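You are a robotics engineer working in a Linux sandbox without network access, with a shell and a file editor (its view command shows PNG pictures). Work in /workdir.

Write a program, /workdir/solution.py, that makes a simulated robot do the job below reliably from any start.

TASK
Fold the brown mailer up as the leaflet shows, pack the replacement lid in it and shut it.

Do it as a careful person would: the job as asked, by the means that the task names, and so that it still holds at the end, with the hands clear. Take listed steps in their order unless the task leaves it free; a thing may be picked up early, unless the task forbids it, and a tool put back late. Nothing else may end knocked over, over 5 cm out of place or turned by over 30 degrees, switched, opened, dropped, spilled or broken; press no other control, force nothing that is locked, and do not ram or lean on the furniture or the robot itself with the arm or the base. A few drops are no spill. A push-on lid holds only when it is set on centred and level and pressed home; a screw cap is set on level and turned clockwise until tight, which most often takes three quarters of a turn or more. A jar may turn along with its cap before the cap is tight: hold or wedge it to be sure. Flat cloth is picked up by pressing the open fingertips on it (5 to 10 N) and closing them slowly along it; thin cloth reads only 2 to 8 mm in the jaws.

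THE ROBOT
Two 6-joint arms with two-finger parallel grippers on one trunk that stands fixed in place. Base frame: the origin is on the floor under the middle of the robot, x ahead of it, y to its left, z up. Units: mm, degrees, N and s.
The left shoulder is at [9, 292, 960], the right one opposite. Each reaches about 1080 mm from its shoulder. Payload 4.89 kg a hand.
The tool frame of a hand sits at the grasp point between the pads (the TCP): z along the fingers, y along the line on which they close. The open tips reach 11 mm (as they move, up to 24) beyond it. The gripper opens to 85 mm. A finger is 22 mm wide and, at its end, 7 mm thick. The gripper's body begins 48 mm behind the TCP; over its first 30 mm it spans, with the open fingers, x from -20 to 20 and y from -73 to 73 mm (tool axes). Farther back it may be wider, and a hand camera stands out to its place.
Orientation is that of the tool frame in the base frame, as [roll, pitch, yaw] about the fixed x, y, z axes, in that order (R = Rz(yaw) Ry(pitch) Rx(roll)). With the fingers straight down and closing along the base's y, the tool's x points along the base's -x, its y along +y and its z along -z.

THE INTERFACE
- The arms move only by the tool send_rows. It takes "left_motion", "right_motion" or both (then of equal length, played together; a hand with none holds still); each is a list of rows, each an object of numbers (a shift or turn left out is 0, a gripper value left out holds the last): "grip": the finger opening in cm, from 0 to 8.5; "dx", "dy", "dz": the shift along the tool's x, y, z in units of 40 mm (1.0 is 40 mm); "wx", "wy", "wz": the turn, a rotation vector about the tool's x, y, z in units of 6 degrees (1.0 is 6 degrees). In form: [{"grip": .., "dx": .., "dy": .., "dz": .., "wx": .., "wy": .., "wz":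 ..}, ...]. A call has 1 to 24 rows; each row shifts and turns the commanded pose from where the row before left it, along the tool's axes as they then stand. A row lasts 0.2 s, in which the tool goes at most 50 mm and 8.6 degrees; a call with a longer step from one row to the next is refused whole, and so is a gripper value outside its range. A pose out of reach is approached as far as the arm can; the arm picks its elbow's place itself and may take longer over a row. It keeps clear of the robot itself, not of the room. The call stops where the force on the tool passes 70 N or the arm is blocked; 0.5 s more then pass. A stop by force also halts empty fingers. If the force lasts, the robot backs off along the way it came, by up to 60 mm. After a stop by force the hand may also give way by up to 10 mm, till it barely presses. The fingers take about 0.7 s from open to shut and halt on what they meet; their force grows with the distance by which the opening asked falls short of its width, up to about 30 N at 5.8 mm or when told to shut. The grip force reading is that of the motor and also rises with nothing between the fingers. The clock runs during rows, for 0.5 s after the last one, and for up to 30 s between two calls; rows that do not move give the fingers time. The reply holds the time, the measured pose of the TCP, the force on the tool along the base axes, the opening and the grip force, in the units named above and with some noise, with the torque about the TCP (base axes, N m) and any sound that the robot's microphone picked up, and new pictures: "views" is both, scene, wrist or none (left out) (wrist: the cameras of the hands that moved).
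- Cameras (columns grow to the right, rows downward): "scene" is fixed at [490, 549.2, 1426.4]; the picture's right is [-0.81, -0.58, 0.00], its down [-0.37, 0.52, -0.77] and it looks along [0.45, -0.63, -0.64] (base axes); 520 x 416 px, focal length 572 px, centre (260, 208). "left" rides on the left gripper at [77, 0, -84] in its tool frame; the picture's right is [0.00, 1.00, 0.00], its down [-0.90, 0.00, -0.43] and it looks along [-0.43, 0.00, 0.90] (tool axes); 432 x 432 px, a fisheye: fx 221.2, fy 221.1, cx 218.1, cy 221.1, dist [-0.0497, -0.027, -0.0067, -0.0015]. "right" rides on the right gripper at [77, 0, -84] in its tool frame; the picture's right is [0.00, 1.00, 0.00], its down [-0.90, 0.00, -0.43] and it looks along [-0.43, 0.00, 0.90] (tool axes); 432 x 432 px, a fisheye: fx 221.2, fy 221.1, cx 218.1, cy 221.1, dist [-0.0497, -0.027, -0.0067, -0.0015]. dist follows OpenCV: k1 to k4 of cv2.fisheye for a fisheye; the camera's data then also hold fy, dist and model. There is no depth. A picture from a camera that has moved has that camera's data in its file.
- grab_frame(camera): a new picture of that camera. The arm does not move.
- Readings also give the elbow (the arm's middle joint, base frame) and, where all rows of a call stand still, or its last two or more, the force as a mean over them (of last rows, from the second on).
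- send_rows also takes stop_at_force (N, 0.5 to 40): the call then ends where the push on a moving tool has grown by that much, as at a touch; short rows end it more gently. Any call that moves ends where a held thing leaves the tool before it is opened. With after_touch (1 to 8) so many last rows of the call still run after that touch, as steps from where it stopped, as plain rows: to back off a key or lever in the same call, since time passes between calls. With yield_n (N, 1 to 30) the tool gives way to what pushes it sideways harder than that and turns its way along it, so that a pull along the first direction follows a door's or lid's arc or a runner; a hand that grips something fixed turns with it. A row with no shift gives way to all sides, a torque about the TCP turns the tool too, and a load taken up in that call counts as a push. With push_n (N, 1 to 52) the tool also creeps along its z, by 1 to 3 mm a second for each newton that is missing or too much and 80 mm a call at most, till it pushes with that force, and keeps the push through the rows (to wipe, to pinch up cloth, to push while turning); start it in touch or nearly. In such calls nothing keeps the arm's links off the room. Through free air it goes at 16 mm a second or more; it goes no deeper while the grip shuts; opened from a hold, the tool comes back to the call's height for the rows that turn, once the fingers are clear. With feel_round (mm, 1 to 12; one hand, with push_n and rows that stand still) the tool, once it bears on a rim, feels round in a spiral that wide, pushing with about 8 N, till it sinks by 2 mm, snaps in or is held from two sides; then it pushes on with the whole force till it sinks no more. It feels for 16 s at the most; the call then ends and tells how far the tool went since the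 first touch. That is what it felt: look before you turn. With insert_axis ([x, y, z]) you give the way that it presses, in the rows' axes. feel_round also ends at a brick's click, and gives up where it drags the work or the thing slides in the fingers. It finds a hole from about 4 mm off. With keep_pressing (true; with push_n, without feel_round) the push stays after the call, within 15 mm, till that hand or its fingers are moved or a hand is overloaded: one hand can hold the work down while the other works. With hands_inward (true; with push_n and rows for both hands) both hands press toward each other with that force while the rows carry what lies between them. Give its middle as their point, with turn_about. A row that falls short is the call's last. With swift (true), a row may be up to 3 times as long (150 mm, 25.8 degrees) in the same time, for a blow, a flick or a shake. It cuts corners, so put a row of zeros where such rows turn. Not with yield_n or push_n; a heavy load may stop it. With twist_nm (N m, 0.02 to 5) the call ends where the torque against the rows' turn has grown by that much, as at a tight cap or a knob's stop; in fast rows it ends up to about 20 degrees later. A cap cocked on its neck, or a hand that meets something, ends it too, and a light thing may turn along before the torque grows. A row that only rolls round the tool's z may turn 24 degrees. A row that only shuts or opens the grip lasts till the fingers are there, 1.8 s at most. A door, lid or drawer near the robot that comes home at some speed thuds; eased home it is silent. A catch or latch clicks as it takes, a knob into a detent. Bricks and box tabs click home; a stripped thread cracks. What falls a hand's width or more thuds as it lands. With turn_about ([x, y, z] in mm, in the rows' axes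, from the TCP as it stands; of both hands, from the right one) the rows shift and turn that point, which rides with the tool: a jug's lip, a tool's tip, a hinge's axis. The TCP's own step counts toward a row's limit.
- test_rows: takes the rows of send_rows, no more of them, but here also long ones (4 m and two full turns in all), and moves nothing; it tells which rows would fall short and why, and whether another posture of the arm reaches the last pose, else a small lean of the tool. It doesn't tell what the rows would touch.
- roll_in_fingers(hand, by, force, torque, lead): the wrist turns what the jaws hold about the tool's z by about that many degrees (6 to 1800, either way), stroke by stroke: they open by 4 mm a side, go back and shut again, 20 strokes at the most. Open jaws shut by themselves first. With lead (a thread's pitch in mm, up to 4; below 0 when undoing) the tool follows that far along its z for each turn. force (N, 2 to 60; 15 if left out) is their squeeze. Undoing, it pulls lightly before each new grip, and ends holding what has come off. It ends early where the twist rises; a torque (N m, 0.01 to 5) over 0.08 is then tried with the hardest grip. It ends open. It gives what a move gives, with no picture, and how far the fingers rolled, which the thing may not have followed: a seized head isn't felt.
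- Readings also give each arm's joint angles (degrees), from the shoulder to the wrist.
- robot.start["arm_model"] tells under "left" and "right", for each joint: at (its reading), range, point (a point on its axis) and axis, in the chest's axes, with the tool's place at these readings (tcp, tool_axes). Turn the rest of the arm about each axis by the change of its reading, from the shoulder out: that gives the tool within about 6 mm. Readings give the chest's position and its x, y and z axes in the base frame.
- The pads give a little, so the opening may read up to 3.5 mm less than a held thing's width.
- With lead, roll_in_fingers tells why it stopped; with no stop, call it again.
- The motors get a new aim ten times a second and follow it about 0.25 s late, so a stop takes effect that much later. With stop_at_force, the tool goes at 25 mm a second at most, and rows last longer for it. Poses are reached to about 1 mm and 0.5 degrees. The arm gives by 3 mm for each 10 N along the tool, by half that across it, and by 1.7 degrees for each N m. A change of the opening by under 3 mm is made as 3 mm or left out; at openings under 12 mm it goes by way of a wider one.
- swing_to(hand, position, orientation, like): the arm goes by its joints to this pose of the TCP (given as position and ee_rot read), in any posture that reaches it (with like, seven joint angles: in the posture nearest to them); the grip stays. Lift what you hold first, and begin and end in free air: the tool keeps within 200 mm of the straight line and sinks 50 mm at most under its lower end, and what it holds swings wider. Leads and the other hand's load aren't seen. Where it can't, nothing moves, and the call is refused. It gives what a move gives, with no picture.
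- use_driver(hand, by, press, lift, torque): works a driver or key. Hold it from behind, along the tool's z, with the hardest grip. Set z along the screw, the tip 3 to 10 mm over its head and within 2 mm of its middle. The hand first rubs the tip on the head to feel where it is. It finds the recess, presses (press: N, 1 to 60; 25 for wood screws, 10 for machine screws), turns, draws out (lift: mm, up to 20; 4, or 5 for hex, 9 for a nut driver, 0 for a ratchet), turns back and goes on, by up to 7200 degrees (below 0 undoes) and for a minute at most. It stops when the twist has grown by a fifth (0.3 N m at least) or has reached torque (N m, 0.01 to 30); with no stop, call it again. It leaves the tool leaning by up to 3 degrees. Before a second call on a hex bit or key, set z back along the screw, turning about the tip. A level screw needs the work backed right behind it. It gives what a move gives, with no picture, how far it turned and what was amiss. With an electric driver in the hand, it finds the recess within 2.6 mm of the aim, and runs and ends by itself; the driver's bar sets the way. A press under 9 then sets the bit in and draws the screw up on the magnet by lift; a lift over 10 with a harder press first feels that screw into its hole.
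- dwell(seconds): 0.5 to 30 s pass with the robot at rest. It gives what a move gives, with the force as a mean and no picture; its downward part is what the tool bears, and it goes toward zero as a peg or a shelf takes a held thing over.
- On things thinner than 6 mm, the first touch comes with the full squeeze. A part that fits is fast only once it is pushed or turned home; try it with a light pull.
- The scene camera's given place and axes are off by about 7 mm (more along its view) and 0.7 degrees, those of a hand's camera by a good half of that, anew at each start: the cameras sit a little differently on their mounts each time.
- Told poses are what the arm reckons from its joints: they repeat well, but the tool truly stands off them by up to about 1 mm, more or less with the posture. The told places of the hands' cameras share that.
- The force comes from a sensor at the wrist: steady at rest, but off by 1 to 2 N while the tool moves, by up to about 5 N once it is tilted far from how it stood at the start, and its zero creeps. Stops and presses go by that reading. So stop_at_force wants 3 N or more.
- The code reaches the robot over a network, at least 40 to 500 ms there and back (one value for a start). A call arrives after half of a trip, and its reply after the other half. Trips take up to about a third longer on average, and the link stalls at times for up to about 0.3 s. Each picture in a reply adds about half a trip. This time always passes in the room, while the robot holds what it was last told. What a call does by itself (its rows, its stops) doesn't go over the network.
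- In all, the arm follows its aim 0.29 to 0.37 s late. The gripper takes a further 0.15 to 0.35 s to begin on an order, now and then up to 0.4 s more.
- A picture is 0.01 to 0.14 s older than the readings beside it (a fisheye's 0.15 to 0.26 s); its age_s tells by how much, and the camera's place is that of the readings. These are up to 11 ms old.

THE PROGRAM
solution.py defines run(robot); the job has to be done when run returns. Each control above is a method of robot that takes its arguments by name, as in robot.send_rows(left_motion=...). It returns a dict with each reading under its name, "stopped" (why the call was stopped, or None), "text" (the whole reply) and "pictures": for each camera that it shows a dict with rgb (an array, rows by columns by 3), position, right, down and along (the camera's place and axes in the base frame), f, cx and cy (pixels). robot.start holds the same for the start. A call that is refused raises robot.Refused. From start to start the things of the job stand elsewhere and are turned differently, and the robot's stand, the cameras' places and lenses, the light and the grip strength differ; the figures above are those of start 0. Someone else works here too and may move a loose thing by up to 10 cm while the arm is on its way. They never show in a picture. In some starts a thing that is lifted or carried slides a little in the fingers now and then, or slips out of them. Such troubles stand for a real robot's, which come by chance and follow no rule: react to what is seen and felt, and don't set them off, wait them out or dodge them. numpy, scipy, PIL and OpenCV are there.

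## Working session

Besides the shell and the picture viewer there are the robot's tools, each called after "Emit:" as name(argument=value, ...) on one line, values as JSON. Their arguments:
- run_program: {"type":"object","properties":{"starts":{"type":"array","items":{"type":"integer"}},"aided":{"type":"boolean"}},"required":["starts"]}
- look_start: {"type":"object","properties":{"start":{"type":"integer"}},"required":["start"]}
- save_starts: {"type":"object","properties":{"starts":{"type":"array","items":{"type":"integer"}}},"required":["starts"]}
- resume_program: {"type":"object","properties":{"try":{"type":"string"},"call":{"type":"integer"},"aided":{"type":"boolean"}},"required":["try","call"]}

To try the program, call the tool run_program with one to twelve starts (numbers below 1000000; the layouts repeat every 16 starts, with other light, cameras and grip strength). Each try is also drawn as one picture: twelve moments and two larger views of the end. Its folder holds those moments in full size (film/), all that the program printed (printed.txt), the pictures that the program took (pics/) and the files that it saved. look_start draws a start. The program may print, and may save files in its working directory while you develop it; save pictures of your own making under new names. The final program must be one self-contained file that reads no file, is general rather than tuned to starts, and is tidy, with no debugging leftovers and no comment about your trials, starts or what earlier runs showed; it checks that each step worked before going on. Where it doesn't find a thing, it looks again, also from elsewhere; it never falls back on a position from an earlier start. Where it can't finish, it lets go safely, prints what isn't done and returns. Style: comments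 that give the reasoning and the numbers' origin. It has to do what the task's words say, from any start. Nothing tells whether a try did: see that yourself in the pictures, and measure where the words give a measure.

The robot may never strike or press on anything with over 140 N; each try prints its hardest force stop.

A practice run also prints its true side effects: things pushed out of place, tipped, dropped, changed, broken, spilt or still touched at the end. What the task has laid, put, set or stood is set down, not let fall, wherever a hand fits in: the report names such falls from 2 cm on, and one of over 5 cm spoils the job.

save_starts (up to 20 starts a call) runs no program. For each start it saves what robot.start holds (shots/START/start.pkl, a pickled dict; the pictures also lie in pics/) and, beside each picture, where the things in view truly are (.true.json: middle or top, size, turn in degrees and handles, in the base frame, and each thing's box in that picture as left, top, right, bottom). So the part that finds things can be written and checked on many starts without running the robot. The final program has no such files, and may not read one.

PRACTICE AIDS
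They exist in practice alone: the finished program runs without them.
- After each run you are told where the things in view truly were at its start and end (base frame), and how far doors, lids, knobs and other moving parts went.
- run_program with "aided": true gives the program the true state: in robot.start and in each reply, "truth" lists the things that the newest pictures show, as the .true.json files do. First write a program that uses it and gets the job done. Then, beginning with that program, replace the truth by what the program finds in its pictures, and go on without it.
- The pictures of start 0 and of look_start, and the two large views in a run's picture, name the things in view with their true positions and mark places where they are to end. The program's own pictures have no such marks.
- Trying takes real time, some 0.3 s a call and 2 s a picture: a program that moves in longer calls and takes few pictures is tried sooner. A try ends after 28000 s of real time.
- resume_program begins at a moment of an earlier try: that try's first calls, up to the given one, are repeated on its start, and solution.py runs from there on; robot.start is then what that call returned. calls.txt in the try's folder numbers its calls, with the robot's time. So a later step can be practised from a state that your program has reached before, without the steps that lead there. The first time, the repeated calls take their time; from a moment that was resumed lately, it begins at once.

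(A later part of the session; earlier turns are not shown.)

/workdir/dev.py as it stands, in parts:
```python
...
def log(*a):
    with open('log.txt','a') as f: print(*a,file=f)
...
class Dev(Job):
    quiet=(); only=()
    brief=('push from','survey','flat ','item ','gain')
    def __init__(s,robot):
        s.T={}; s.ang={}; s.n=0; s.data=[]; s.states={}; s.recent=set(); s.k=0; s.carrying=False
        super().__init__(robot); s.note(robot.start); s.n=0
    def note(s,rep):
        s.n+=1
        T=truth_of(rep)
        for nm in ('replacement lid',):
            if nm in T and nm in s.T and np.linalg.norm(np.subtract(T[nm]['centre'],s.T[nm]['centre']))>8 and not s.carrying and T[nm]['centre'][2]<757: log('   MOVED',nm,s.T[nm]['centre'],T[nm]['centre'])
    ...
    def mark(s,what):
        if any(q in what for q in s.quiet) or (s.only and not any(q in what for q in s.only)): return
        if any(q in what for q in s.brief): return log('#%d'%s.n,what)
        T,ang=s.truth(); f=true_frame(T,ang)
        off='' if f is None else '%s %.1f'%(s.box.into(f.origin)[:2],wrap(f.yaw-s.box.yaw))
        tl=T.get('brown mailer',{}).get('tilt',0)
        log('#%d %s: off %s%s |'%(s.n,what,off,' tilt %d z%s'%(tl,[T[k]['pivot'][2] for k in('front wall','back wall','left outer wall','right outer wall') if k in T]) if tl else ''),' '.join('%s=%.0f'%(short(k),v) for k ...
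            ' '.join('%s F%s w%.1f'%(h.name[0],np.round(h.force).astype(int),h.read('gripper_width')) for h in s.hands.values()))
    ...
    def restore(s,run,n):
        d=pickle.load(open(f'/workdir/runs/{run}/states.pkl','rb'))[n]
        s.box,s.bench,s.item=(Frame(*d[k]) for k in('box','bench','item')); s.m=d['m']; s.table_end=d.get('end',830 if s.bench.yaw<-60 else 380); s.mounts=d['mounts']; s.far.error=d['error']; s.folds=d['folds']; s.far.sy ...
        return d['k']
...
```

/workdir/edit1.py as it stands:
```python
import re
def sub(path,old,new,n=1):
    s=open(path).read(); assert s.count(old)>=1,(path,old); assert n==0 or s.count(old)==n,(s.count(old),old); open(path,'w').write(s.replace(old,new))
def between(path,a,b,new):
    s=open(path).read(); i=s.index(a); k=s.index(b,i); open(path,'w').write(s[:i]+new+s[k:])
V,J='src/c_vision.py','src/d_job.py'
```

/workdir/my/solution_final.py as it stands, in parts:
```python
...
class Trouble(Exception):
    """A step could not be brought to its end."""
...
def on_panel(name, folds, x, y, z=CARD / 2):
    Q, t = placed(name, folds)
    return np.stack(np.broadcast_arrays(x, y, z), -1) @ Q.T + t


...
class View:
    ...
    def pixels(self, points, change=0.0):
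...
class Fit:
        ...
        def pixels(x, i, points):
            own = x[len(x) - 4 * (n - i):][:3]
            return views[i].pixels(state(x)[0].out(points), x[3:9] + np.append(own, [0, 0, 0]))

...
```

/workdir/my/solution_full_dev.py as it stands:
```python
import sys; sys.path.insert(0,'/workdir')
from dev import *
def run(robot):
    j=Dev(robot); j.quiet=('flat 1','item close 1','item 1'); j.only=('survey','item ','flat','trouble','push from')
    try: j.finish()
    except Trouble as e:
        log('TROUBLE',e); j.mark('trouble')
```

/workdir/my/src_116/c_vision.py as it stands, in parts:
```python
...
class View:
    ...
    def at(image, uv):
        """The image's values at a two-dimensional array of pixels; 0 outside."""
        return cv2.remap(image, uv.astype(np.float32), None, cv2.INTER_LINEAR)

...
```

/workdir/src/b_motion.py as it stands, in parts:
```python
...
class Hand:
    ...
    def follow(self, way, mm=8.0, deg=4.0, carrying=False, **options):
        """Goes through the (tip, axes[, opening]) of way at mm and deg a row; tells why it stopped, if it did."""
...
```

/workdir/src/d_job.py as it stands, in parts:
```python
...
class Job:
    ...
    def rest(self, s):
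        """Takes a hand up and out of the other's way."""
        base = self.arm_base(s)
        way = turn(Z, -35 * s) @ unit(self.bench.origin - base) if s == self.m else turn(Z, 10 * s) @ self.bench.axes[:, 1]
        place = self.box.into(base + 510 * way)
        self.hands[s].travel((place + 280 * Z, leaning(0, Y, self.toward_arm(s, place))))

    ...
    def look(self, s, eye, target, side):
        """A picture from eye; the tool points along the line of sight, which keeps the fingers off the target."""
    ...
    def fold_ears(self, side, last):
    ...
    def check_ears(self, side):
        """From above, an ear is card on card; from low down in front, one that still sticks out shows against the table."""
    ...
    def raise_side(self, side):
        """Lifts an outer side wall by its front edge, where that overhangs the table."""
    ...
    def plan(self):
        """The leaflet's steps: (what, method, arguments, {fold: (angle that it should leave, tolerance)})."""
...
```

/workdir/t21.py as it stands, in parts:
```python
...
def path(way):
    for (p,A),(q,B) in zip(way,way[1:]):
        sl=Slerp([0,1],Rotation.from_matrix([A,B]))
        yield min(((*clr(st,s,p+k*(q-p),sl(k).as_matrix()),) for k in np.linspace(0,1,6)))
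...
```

Emit:
resume_program(try="111_start265", call=365, aided=true)

```text
start 265: the program crashed; ended at 1625 s after 419 calls; force stops 0; side effects: none; picture: runs/117_start265/film.png
truly, at the start (base frame, mm): brown mailer middle [456.0, 560.0, 741.0], turned -55.0 degrees; replacement lid middle [681.0, 389.0, 756.0], turned -156.0 degrees; brown mailer inside top [459.0, 562.0, 743.0], turned -55.0 degrees; brown mailer front wall middle [386.0, 512.0, 741.0], turned to 0.0 degrees (shut 90.0, open 0.0); brown mailer right front ear middle [452.0, 418.0, 741.0], turned to -0.0 degrees (shut 90.0, open 0.0); brown mailer left front ear middle [321.0, 606.0, 741.0], turned to -0.0 degrees (shut 90.0, open 0.0); brown mailer right outer wall middle [526.0, 460.0, 741.0], turned to -0.0 degrees (shut 90.0, open 0.0); brown mailer left outer wall middle [386.0, 661.0, 741.0], turned to -0.0 degrees (shut 90.0, open 0.0); brown mailer right wall top middle [544.0, 433.0, 741.0], turned to 0.0 degrees (shut 90.0, open 0.0); brown mailer back wall middle [526.0, 609.0, 741.0], turned to -0.0 degrees (shut 90.0, open 0.0); brown mailer left wall top middle [367.0, 687.0, 741.0], turned to 0.0 degrees (shut 90.0, open 0.0); brown mailer right inner wall middle [562.0, 407.0, 741.0], turned to 0.0 degrees (shut 90.0, open 0.0); brown mailer right back ear middle [590.0, 514.0, 741.0], turned to 0.0 degrees (shut 90.0, open 0.0); brown mailer left inner wall middle [349.0, 713.0, 741.0], turned to 0.0 degrees (shut 90.0, open 0.0); brown mailer left back ear middle [459.0, 703.0, 741.0], turned to 0.0 degrees (shut 90.0, open 0.0); brown mailer lid middle [595.0, 657.0, 741.0], turned to -0.0 degrees (shut 90.0, open 0.0)
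truly, at the end (base frame, mm): brown mailer middle [551.0, 328.0, 741.0], turned -47.0 degrees; replacement lid middle [914.0, 378.0, 756.0], turned -156.0 degrees; brown mailer inside top [554.0, 331.0, 743.0], turned -47.0 degrees; brown mailer left lid wing middle [528.0, 448.0, 855.0], turned to 0.0 degrees (shut 90.0, open 0.0); brown mailer tuck flap middle [607.0, 380.0, 933.0], turned to 2.4 degrees (shut 90.0, open 0.0); brown mailer lid middle [598.0, 372.0, 854.0], turned to -9.3 degrees (shut 90.0, open 0.0); brown mailer left back ear middle [513.0, 416.0, 769.0], turned to 89.8 degrees (shut 90.0, open 0.0); brown mailer left inner wall middle [424.0, 465.0, 742.0], turned to -0.1 degrees (shut 90.0, open 0.0); brown mailer left wall top middle [446.0, 442.0, 742.0], turned to -0.1 degrees (shut 90.0, open 0.0); brown mailer left outer wall middle [468.0, 418.0, 742.0], turned to 0.2 degrees (shut 90.0, open 0.0); brown mailer left front ear middle [466.0, 371.0, 770.0], turned to 91.4 degrees (shut 90.0, open 0.0); brown mailer back wall middle [592.0, 366.0, 771.0], turned to 90.5 degrees (shut 90.0, open 0.0); brown mailer right lid wing middle [668.0, 296.0, 855.0], turned to 0.0 degrees (shut 90.0, open 0.0); brown mailer front wall middle [508.0, 289.0, 770.0], turned to 86.9 degrees (shut 90.0, open 0.0); brown mailer right front ear middle [592.0, 234.0, 770.0], turned to 73.6 degrees (shut 90.0, open 0.0)
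truly, parts that move: brown mailer front wall turns from 90 (shut) to 0 (open) degrees: 0 at the start, 0 to 92 on the way, 86.9 at the end; brown mailer right front ear turns from 90 (shut) to 0 (open) degrees: -0 at the start, -0 to 83 on the way, 73.6 at the end; brown mailer left front ear turns from 90 (shut) to 0 (open) degrees: -0 at the start, -0 to 152.7 on the way, 91.4 at the end; brown mailer right outer wall turns from 90 (shut) to 0 (open) degrees: -0 at the start, -0 to 0.5 on the way, 0.3 at the end; brown mailer left outer wall turns from 90 (shut) to 0 (open) degrees: -0 at the start, -0 to 0.3 on the way, 0.2 at the end; brown mailer right wall top turns from 90 (shut) to 0 (open) degrees: 0 at the start, -0.1 to 0 on the way, -0.1 at the end; brown mailer back wall turns from 90 (shut) to 0 (open) degrees: -0 at the start, -0 to 92.4 on the way, 90.5 at the end; brown mailer left wall top turns from 90 (shut) to 0 (open) degrees: 0 at the start, -0.1 to 0 on the way, -0.1 at the end
While folding the other ears in: a front ear still sticks out.
Folding the other ears in has not worked yet.
While folding the other ears in: a front ear still sticks out.
Folding the other ears in has not worked yet.
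While folding the other ears in: a front ear still sticks out.
Folding the other ears in has not worked yet.
While folding the other ears in: a front ear still sticks out.
Folding the other ears in has not worked yet.
Traceback (most recent call last):
  File "solution.py", line 12, in run
    j.k=3; j.carry_out(*j.plan()[3]); Image.fromarray(j.ear_view.picture['rgb']).save(f'ear_after.png')
           ~~~~~~~~~~~^^^^^^^^^^^^^^
  File "/workdir/src/d_job.py", line 1001, in carry_out
    raise Trouble('it failed four times')
dev.Trouble: it failed four times
```

```bash
cd /workdir && cut -c1-230 runs/117_start265/log.txt | head -40; python3 -c "
from PIL import Image; import numpy as np
Image.fromarray(np.hstack([np.array(Image.open(f'runs/117_start265/ear{s}.png').resize((864,864),3)) for s in (1,-1)])).save('my/a.png')"
```

```text
#372 ears front ear [100.  100.   83.4]
trouble a front ear still sticks out
#379 ears front ear [100.  100.   76.1]
trouble a front ear still sticks out
#398 front ear held [-0.1  1.2 -0.2]: off [1.5 2.4] -0.2 | Lbe=41 Lfe=153 Rbe=92 Rfe=74 back=90 front=84 lid=-10 | l F[-1  1  0] w0.0 r F[ 2 -2 32] w0.0
#402 front ear done: off [1.5 2.4] -0.2 | Lbe=41 Lfe=92 Rbe=92 Rfe=74 back=90 front=84 lid=-10 | l F[0 0 0] w0.0 r F[ 3 -1 32] w0.0
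#409 front squared [-74.6 -65.9  46.1] [-74.  -72.3  46.1]: off [0.9 2.7] -0.7 | Lbe=41 Lfe=91 Rbe=92 Rfe=74 back=90 front=91 lid=-10 | l F[0 0 0] w0.0 r F[ 3 -1 33] w0.0
#421 back ear held [-0.  -0.  -0.5]: off [0.9 2.7] -0.7 | Lbe=146 Lfe=91 Rbe=92 Rfe=74 back=75 front=87 lid=-10 | l F[-1  0  0] w0.0 r F[ 3 -2 34] w0.0
#426 back ear done: off [0.7 2.8] -0.7 | Lbe=87 Lfe=91 Rbe=92 Rfe=74 back=75 front=87 lid=-10 | l F[0 1 0] w0.0 r F[ 3 -2 34] w0.0
#436 back squared [-40.4  63.4  33.8] [-40.   61.5  36.7]: off [0.8 2.6] -0.6 | Lbe=87 Lfe=91 Rbe=92 Rfe=74 back=92 flap=3 front=86 lid=-9 | l F[ 0  2 -1] w0.0 r F[ 2 -1 33] w0.0
#460 ears front ear [100.  100.   81.6]
#463 trouble a front ear still sticks out: off [0.7 2.9] -0.8 | Lbe=87 Lfe=91 Rfe=74 back=90 flap=3 front=86 lid=-9 | l F[0 0 0] w0.0 r F[0 0 0] w0.0
#472 FAILED 3 folding the ot | m 0.96 0.96 0.96 0.96 | err [-1.2 -2.2  0.4] | bench [-3.  -5.1 -1.6] | Lfe=86(91) Lbe=92(87) front=87(86) back=89(90)
#489 front ear held [ 0.7  0.2 -0.5]: off [1.2 2. ] -0.4 | Lbe=87 Lfe=152 Rbe=92 Rfe=74 back=90 front=82 lid=-9 | l F[-1  1  0] w0.0 r F[ 2  1 33] w0.0
#493 front ear done: off [1.2 1.9] -0.3 | Lbe=87 Lfe=92 Rbe=92 Rfe=74 back=90 front=81 lid=-9 | l F[-1  0  0] w0.0 r F[ 2  0 33] w0.0
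#503 front squared [-74.7 -66.2  46.2] [-74.  -72.3  46.1]: off [1.1 2.1] -0.4 | Lbe=87 Lfe=92 Rbe=92 Rfe=74 back=90 front=92 lid=-9 | l F[ 0  0 -1] w0.0 r F[ 3 -1 33] w0.0
#517 back ear held [ 0.1 -0.6  0.4]: off [1.1 2.2] -0.4 | Lbe=150 Lfe=91 Rbe=92 Rfe=74 back=81 front=87 lid=-9 | l F[-1  0  0] w0.0 r F[ 3 -1 33] w0.0
#522 back ear done: off [1.1 2.1] -0.4 | Lbe=90 Lfe=91 Rbe=92 Rfe=74 back=81 front=87 lid=-9 | l F[ 0  0 -1] w0.0 r F[ 3 -1 34] w0.0
#534 back squared [-39.8  62.7  33.3] [-40.   61.5  36.7]: off [1. 2.] -0.4 | Lbe=90 Lfe=91 Rbe=92 Rfe=74 back=92 flap=2 front=87 lid=-9 | l F[1 2 0] w0.0 r F[ 3 -1 34] w0.0
#554 ears front ear [100.  100.   77.7]
#557 trouble a front ear still sticks out: off [1.5 3. ] -0.3 | Lbe=90 Lfe=91 Rfe=74 back=90 flap=2 front=87 lid=-9 | l F[ 0 -1  0] w0.0 r F[-1  1  1] w0.0
#574 FAILED 3 folding the ot | m 0.96 0.96 0.96 0.96 | err [-1.4 -2.3  0.3] | bench [-2.9 -4.5 -1.6] | Lfe=86(91) Lbe=92(90) front=88(87) back=90(90)
#593 front ear held [1.  0.1 0.4]: off [1.3 2.3] -0.2 | Lbe=90 Lfe=152 Rbe=92 Rfe=74 back=90 front=81 lid=-9 | l F[-1  1  0] w0.0 r F[ 3 -1 33] w0.0
#597 front ear done: off [1.3 2.3] -0.2 | Lbe=90 Lfe=92 Rbe=92 Rfe=74 back=90 front=81 lid=-9 | l F[0 0 0] w0.0 r F[ 3 -1 33] w0.0
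#607 front squared [-74.5 -65.9  45.1] [-74.  -72.3  46.1]: off [1.1 2.6] -0.5 | Lbe=90 Lfe=91 Rbe=92 Rfe=74 back=90 front=92 lid=-9 | l F[ 0  0 -1] w0.0 r F[ 3  1 32] w0.0
#619 back ear held [-0.5 -0.2  0. ]: off [1.  2.4] -0.6 | Lbe=150 Lfe=91 Rbe=92 Rfe=74 back=82 front=87 lid=-9 | l F[0 0 0] w0.0 r F[ 2  1 33] w0.0
#624 back ear done: off [1.  2.3] -0.7 | Lbe=90 Lfe=91 Rbe=92 Rfe=74 back=82 front=87 lid=-9 | l F[0 1 0] w0.0 r F[ 2  0 33] w0.0
#636 back squared [-40.5  62.8  33.5] [-40.   61.5  36.7]: off [0.9 2.3] -0.7 | Lbe=90 Lfe=91 Rbe=92 Rfe=74 back=92 flap=2 front=87 lid=-9 | l F[ 0  2 -2] w0.0 r F[ 3 -1 33] w0.0
#661 ears front ear [100.  100.   78.8]
#664 trouble a front ear still sticks out: off [1.  2.5] -0.6 | Lbe=90 Lfe=91 Rfe=74 back=90 flap=2 front=87 lid=-9 | l F[ 0 -1 -1] w0.0 r F[-1  0  1] w0.0
#681 FAILED 3 folding the ot | m 0.94 0.94 0.94 0.94 | err [-1.1 -2.1  0.3] | bench [-3.1 -4.1 -1.9] | Lfe=86(91) Lbe=93(90) front=88(87) back=90(90)
#703 front ear held [0.2 0.5 0.9]: off [1.1 2. ] -0.3 | Lbe=90 Lfe=149 Rbe=92 Rfe=74 back=90 front=80 lid=-9 | l F[-2  1  0] w0.0 r F[ 2  0 32] w0.0
#707 front ear done: off [1.2 2. ] -0.4 | Lbe=90 Lfe=92 Rbe=92 Rfe=74 back=90 front=79 lid=-9 | l F[ 0  0 -1] w0.0 r F[ 2  0 32] w0.0
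#717 front squared [-74.6 -66.   46.2] [-74.  -72.3  46.1]: off [0.9 2.4] -1.0 | Lbe=90 Lfe=91 Rbe=92 Rfe=74 back=90 front=91 lid=-9 | l F[0 0 0] w0.0 r F[ 2  1 32] w0.0
#731 back ear held [-0.3 -0.7  0.7]: off [0.9 2.4] -1.0 | Lbe=149 Lfe=91 Rbe=92 Rfe=74 back=82 front=87 lid=-9 | l F[0 0 0] w0.0 r F[ 2 -1 32] w0.0
#736 back ear done: off [1.  2.4] -1.0 | Lbe=90 Lfe=91 Rbe=92 Rfe=74 back=82 front=87 lid=-9 | l F[ 0  1 -1] w0.0 r F[ 2 -1 32] w0.0
#745 back squared [-39.7  63.3  33. ] [-40.   61.5  36.7]: off [0.9 1.8] -0.8 | Lbe=90 Lfe=91 Rbe=92 Rfe=74 back=92 flap=2 front=87 lid=-9 | l F[ 0  0 -1] w0.0 r F[ 2 -2 32] w0.0
#766 ears front ear [100.  100.   82.5]
#769 trouble a front ear still sticks out: off [1.1 2.9] -0.5 | Lbe=90 Lfe=91 Rfe=74 back=90 flap=2 front=87 lid=-9 | l F[ 0  0 -1] w0.0 r F[-1  0  2] w0.0
#784 FAILED 3 folding the ot | m 0.96 0.96 0.96 0.96 | err [-1.3 -2.2  0.2] | bench [-3.4 -3.6 -2.3] | Lfe=86(91) Lbe=91(90) front=88(87) back=90(90)
```

View /workdir/my/a.png

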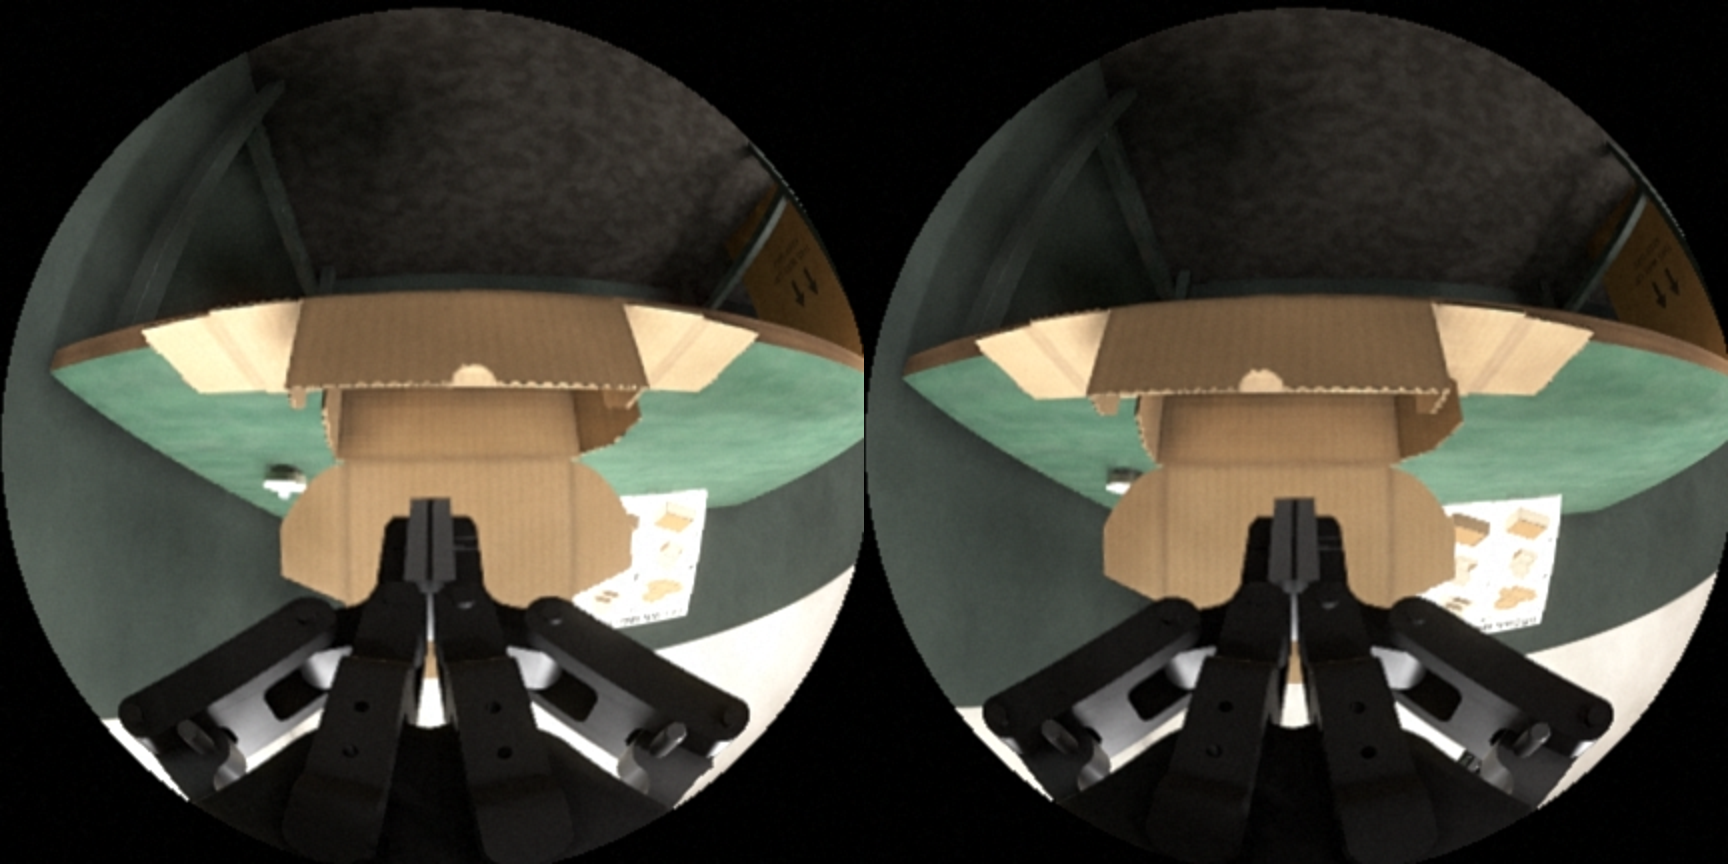

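```bash
cd /workdir && cat > e.py <<'EOF'
from edit1 import *
between(J,"    def check_ears(self, side):","    def raise_side(",'''    def check_ears(self, side):
        """From above, an ear is card on card; from low down in front, one that still sticks out shows against the table."""
        view = self.look(-self.m, vec(side * 80, -260, 85), vec(side * 80, -175, 0), -Y)
        self.rest(-self.m)
        self.ear_view = view  # DEV
        x, y = np.mgrid[134:141:2, 91:96:2].reshape(2, -1)  # just inside the ear's upper, outer corner
        corners = [on_panel((name, side), {**self.folds, (name, side): angle}, side * x, way * y)
                   for name, way in (('front ear', -1), ('back ear', 1)) for angle in (0, 30, 45)]
        self.mark(f'ears {view.at(view.card, view.pixels(self.box.out(corners))).mean(1)*100}')
        self.corners = corners  # DEV
        if view.at(view.card, view.pixels(self.box.out(corners))).mean(1).max() > 0.6:
            raise Trouble('an ear still sticks out')

''')
EOF
python3 e.py; cat > solution.py <<'EOF'
import sys; sys.path.insert(0,'/workdir')
from dev import *
from PIL import Image
def save(j,name):
    im=cv2.resize(j.ear_view.picture['rgb'],None,fx=2,fy=2,interpolation=2)
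    for u,v in j.ear_view.pixels(j.box.out(j.corners)).reshape(-1,2): cv2.circle(im,(int(2*u+1),int(2*v+1)),1,(255,0,0),-1)
    Image.fromarray(im[::-1,::-1][250:650]).save(name)
def run(robot):
    j=Dev(robot); k=j.restore('111_start265',365); j.brief+=('ears',)
    for st in j.plan()[:k]: j.aims.update(st[3])
    for side in (1,-1):
        try: j.check_ears(side)
        except Trouble as e: log('trouble',e)
        save(j,f'ear{side}.png')
    j.only=('ear','trouble','squared')
    j.k=3
    try: j.fold_ears(-1,True)
    except Trouble as e: log('trouble',e)
    save(j,'ear2.png')
EOF
```

```text
(no output)
```

Emit:
resume_program(try="111_start265", call=365, aided=true)

```text
start 265: the program ran to its end; ended at 1006 s after 93 calls; force stops 0; side effects: none; picture: runs/118_start265/film.png
truly, at the start (base frame, mm): brown mailer middle [456.0, 560.0, 741.0], turned -55.0 degrees; replacement lid middle [681.0, 389.0, 756.0], turned -156.0 degrees; brown mailer inside top [459.0, 562.0, 743.0], turned -55.0 degrees; brown mailer front wall middle [386.0, 512.0, 741.0], turned to 0.0 degrees (shut 90.0, open 0.0); brown mailer right front ear middle [452.0, 418.0, 741.0], turned to -0.0 degrees (shut 90.0, open 0.0); brown mailer left front ear middle [321.0, 606.0, 741.0], turned to -0.0 degrees (shut 90.0, open 0.0); brown mailer right outer wall middle [526.0, 460.0, 741.0], turned to -0.0 degrees (shut 90.0, open 0.0); brown mailer left outer wall middle [386.0, 661.0, 741.0], turned to -0.0 degrees (shut 90.0, open 0.0); brown mailer right wall top middle [544.0, 433.0, 741.0], turned to 0.0 degrees (shut 90.0, open 0.0); brown mailer back wall middle [526.0, 609.0, 741.0], turned to -0.0 degrees (shut 90.0, open 0.0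); brown mailer left wall top middle [367.0, 687.0, 741.0], turned to 0.0 degrees (shut 90.0, open 0.0); brown mailer right inner wall middle [562.0, 407.0, 741.0], turned to 0.0 degrees (shut 90.0, open 0.0); brown mailer right back ear middle [590.0, 514.0, 741.0], turned to 0.0 degrees (shut 90.0, open 0.0); brown mailer left inner wall middle [349.0, 713.0, 741.0], turned to 0.0 degrees (shut 90.0, open 0.0); brown mailer left back ear middle [459.0, 703.0, 741.0], turned to 0.0 degrees (shut 90.0, open 0.0); brown mailer lid middle [595.0, 657.0, 741.0], turned to -0.0 degrees (shut 90.0, open 0.0)
truly, at the end (base frame, mm): brown mailer middle [550.0, 326.0, 741.0], turned -46.0 degrees; replacement lid middle [914.0, 378.0, 756.0], turned -156.0 degrees; brown mailer inside top [553.0, 328.0, 743.0], turned -46.0 degrees; brown mailer left lid wing middle [525.0, 445.0, 855.0], turned to 0.0 degrees (shut 90.0, open 0.0); brown mailer tuck flap middle [604.0, 378.0, 933.0], turned to 2.6 degrees (shut 90.0, open 0.0); brown mailer lid middle [596.0, 370.0, 854.0], turned to -9.4 degrees (shut 90.0, open 0.0); brown mailer left back ear middle [509.0, 413.0, 769.0], turned to 86.9 degrees (shut 90.0, open 0.0); brown mailer left inner wall middle [421.0, 460.0, 742.0], turned to -0.0 degrees (shut 90.0, open 0.0); brown mailer left wall top middle [443.0, 438.0, 742.0], turned to -0.0 degrees (shut 90.0, open 0.0); brown mailer left outer wall middle [465.0, 414.0, 742.0], turned to 0.0 degrees (shut 90.0, open 0.0); brown mailer left front ear middle [463.0, 367.0, 771.0], turned to 91.4 degrees (shut 90.0, open 0.0); brown mailer back wall middle [590.0, 365.0, 771.0], turned to 90.6 degrees (shut 90.0, open 0.0); brown mailer right lid wing middle [668.0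, 296.0, 855.0], turned to 0.0 degrees (shut 90.0, open 0.0); brown mailer front wall middle [507.0, 285.0, 770.0], turned to 85.5 degrees (shut 90.0, open 0.0); brown mailer right front ear middle [591.0, 233.0, 771.0], turned to 76.0 degrees (shut 90.0, open 0.0)
truly, parts that move: brown mailer front wall turns from 90 (shut) to 0 (open) degrees: 0 at the start, 0 to 85.9 on the way, 85.5 at the end; brown mailer right front ear turns from 90 (shut) to 0 (open) degrees: -0 at the start, -0 to 82.1 on the way, 76 at the end; brown mailer left front ear turns from 90 (shut) to 0 (open) degrees: -0 at the start, -0 to 152.9 on the way, 91.4 at the end; brown mailer right outer wall turns from 90 (shut) to 0 (open) degrees: -0 at the start, -0 to 0.1 on the way, 0.1 at the end; brown mailer left outer wall turns from 90 (shut) to 0 (open) degrees: -0 at the start, -0 to -0 on the way, 0 at the end; brown mailer right wall top turns from 90 (shut) to 0 (open) degrees: 0 at the start, 0 to 0 on the way, -0 at the end; brown mailer back wall turns from 90 (shut) to 0 (open) degrees: -0 at the start, -0 to 92 on the way, 90.6 at the end; brown mailer left wall top turns from 90 (shut) to 0 (open) degrees: 0 at the start, 0 to 0 on the way, -0 at the end
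```

```bash
cd /workdir && ./lastlog | cut -c1-200; python3 -c "
from PIL import Image; import numpy as np,glob
d=sorted(glob.glob('runs/*'))[-1]
Image.fromarray(np.vstack([np.array(Image.open(f'{d}/ear{s}.png')) for s in (1,-1,2)])).save('my/a.png')"
```

```text
/workdir/runs/118_start265/
#372 ears [0. 0. 0. 0. 0. 0.]
#379 ears [  0.    0.   13.5   0.6  39.1 100. ]
trouble an ear still sticks out
#395 front ear held [ 0.7  0.5 -0.4]: off [1.6 2. ] -0.5 | Lbe=41 Lfe=153 Rbe=92 Rfe=81 back=90 front=83 lid=-10 | l F[-1  1  0] w0.0 r F[ 2  1 32] w0.0
#399 front ear done: off [1.6 2. ] -0.5 | Lbe=41 Lfe=92 Rbe=92 Rfe=81 back=90 front=83 lid=-10 | l F[0 1 0] w0.0 r F[ 2  0 32] w0.0
#407 front squared [-75.1 -74.2  41. ] [-74.  -72.3  46.1]: off [1.6 2. ] -0.5 | Lbe=41 Lfe=92 Rbe=92 Rfe=76 back=90 front=86 lid=-10 | l F[0 0 0] w0.0 r F[ 3  0 31] w0.0
#418 back ear held [-0.3 -0.6 -0.5]: off [1.5 1.9] -0.5 | Lbe=146 Lfe=91 Rbe=92 Rfe=76 back=75 front=86 lid=-10 | l F[-1  0  0] w0.0 r F[ 3 -1 31] w0.0
#423 back ear done: off [1.3 2. ] -0.6 | Lbe=87 Lfe=91 Rbe=92 Rfe=76 back=75 front=86 lid=-10 | l F[0 1 0] w0.0 r F[ 3 -1 31] w0.0
#435 back squared [-39.8  62.3  33.4] [-40.   61.5  36.7]: off [1.2 1.5] -0.3 | Lbe=87 Lfe=91 Rbe=92 Rfe=76 back=92 flap=3 front=86 lid=-9 | l F[ 0  1 -1] w0.0 r F[ 3 -2 32] w0.0
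#458 ears [0. 0. 0. 0. 0. 0.]
```

View /workdir/my/a.png

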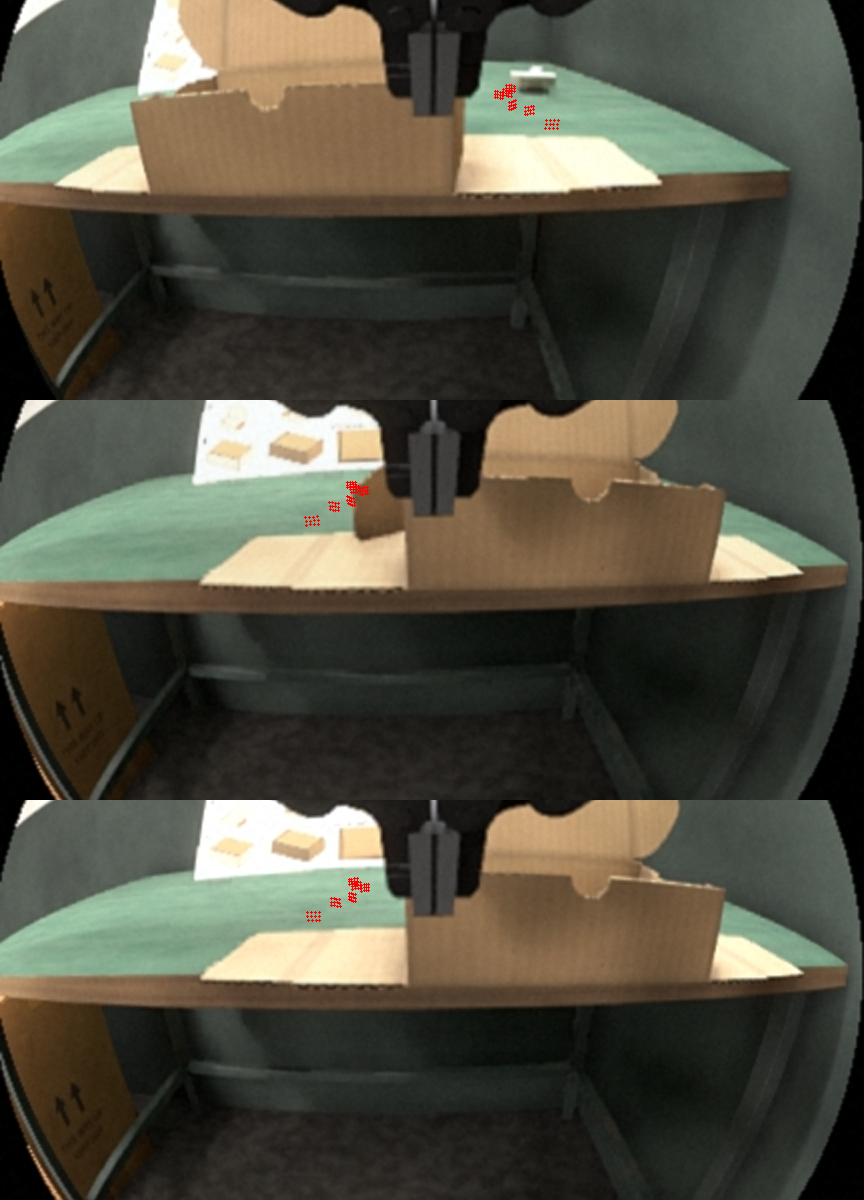

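```bash
cd /workdir && cat > e.py <<'EOF'
from edit1 import *
between(J,"        self.ear_view = view  # DEV","    def raise_side(",'''        x, y = np.mgrid[134:141:2, 91:96:2].reshape(2, -1)  # just inside the upper, outer corner of an ear that is half in
        for name, way in (('front ear', -1), ('back ear', 1)):
            corner = on_panel((name, side), {**self.folds, (name, side): 45}, side * x, way * y)
            covered = view.at(view.card * (1 - view.pale), view.pixels(self.box.out([corner]))).mean()
            self.mark(f'ears {covered:.2f}')
            if covered > 0.6:
                raise Trouble(f'a {name} still sticks out')

''')
sub('dev.py',"'item ','gain')","'item ','gain','ears ')")
EOF
python3 e.py; for d in runs/094* runs/110* runs/111*; do echo "$(basename $d) $(grep -E 'DONE [35] ' $d/log.txt | sed 's/.*|//' | tr '\n' ' ') $(grep -E '^#[0-9]+ (DONE [567])' $d/log.txt | cut -d' ' -f1 | tr -d '#' | tr '\n' ' ' | awk '{print $2-$1,$3-$2}')"; done
```

```text
094_start248  Lfe=87(85) Lbe=92(87) front=89(88) back=90(90)  Ro=47(46)  80 68
094_start249  Lfe=86(85) Lbe=91(90) front=88(88) back=88(88)  Ro=49(47)  72 63
094_start250  Lfe=87(87) Lbe=93(89) front=86(86) back=89(89)  Ro=49(47)  74 66
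094_start251  Lfe=85(87) Lbe=94(89) front=83(83) back=89(89)  Ro=48(47)  72 64
094_start252  Lfe=86(90) Lbe=91(93) front=90(90) back=88(89)  Ro=51(50)  60 70
094_start253  Lfe=83(88) Lbe=93(87) front=84(83) back=90(90)  Ro=50(49)  70 63
094_start254  Lfe=83(85) Lbe=92(90) front=83(82) back=88(89)  Ro=51(50)  67 55
094_start255  Lfe=88(90) Lbe=92(91) front=88(87) back=89(88)  Ro=52(50)  69 77
110_start256  Lfe=88(90) Lbe=91(89) front=88(88) back=90(90)  Ro=50(49)  68 56
110_start257  Lfe=87(87) Lbe=93(88) front=89(88) back=89(89)  Ro=51(50)  60 66
110_start258  Lfe=86(87) Lbe=91(92) front=88(88) back=87(88)  Ro=52(51)  66 69
110_start259  Lfe=88(90) Lbe=91(91) front=90(89) back=88(88)  Ro=51(51)  66 70
110_start260  Lfe=86(90) Lbe=93(86) front=86(85) back=89(91)  Ro=50(49)  58 54
110_start261  Lfe=86(86) Lbe=92(88) front=90(89) back=90(90)  Ro=52(50)  66 61
110_start262  Lfe=86(87) Lbe=93(91) front=91(90) back=87(87)  Ro=51(51)  73 68
110_start263  
111_start263  Lfe=87(90) Lbe=91(89) front=87(86) back=91(91)  Ro=48(47)  68 59
111_start264  Lfe=87(86) Lbe=89(89) front=89(88) back=88(89)  Ro=52(50)  75 73
111_start265  Lfe=85(90) Lbe=93(41) front=85(84) back=89(90)  Ro=46(46)  -476 0
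111_start266  Lfe=87(87) Lbe=92(88) front=89(88) back=88(89)  Ro=52(50)  68 54
111_start267  Lfe=88(87) Lbe=94(90) front=84(83) back=88(88)  Ro=52(50)  77 70
111_start268  Lfe=87(88) Lbe=91(92) front=91(91) back=88(88)  Ro=52(50)  62 62
111_start269  Lfe=86(89) Lbe=93(91) front=90(90) back=89(90)  Ro=51(51)  49 59
111_start270  Lfe=87(89) Lbe=92(87) front=86(85) back=89(90)  Ro=51(50)  73 66
111_start271  Lfe=87(89) Lbe=91(92) front=90(89) back=89(90)  Ro=50(49)  63 77
```

```bash
cd /workdir
sed -i "s/j.only=('survey','item ',/j.only=('survey','ears ','item ',/; s/j.quiet=('flat 1',/j.quiet=('ears 0.0','flat 1',/" my/solution_full_dev.py; cp my/solution_full_dev.py solution.py; cat solution.py
```

```text
import sys; sys.path.insert(0,'/workdir')
from dev import *
def run(robot):
    j=Dev(robot); j.quiet=('ears 0.0','flat 1','item close 1','item 1'); j.only=('survey','ears ','item ','flat','trouble','push from')
    try: j.finish()
    except Trouble as e:
        log('TROUBLE',e); j.mark('trouble')
```

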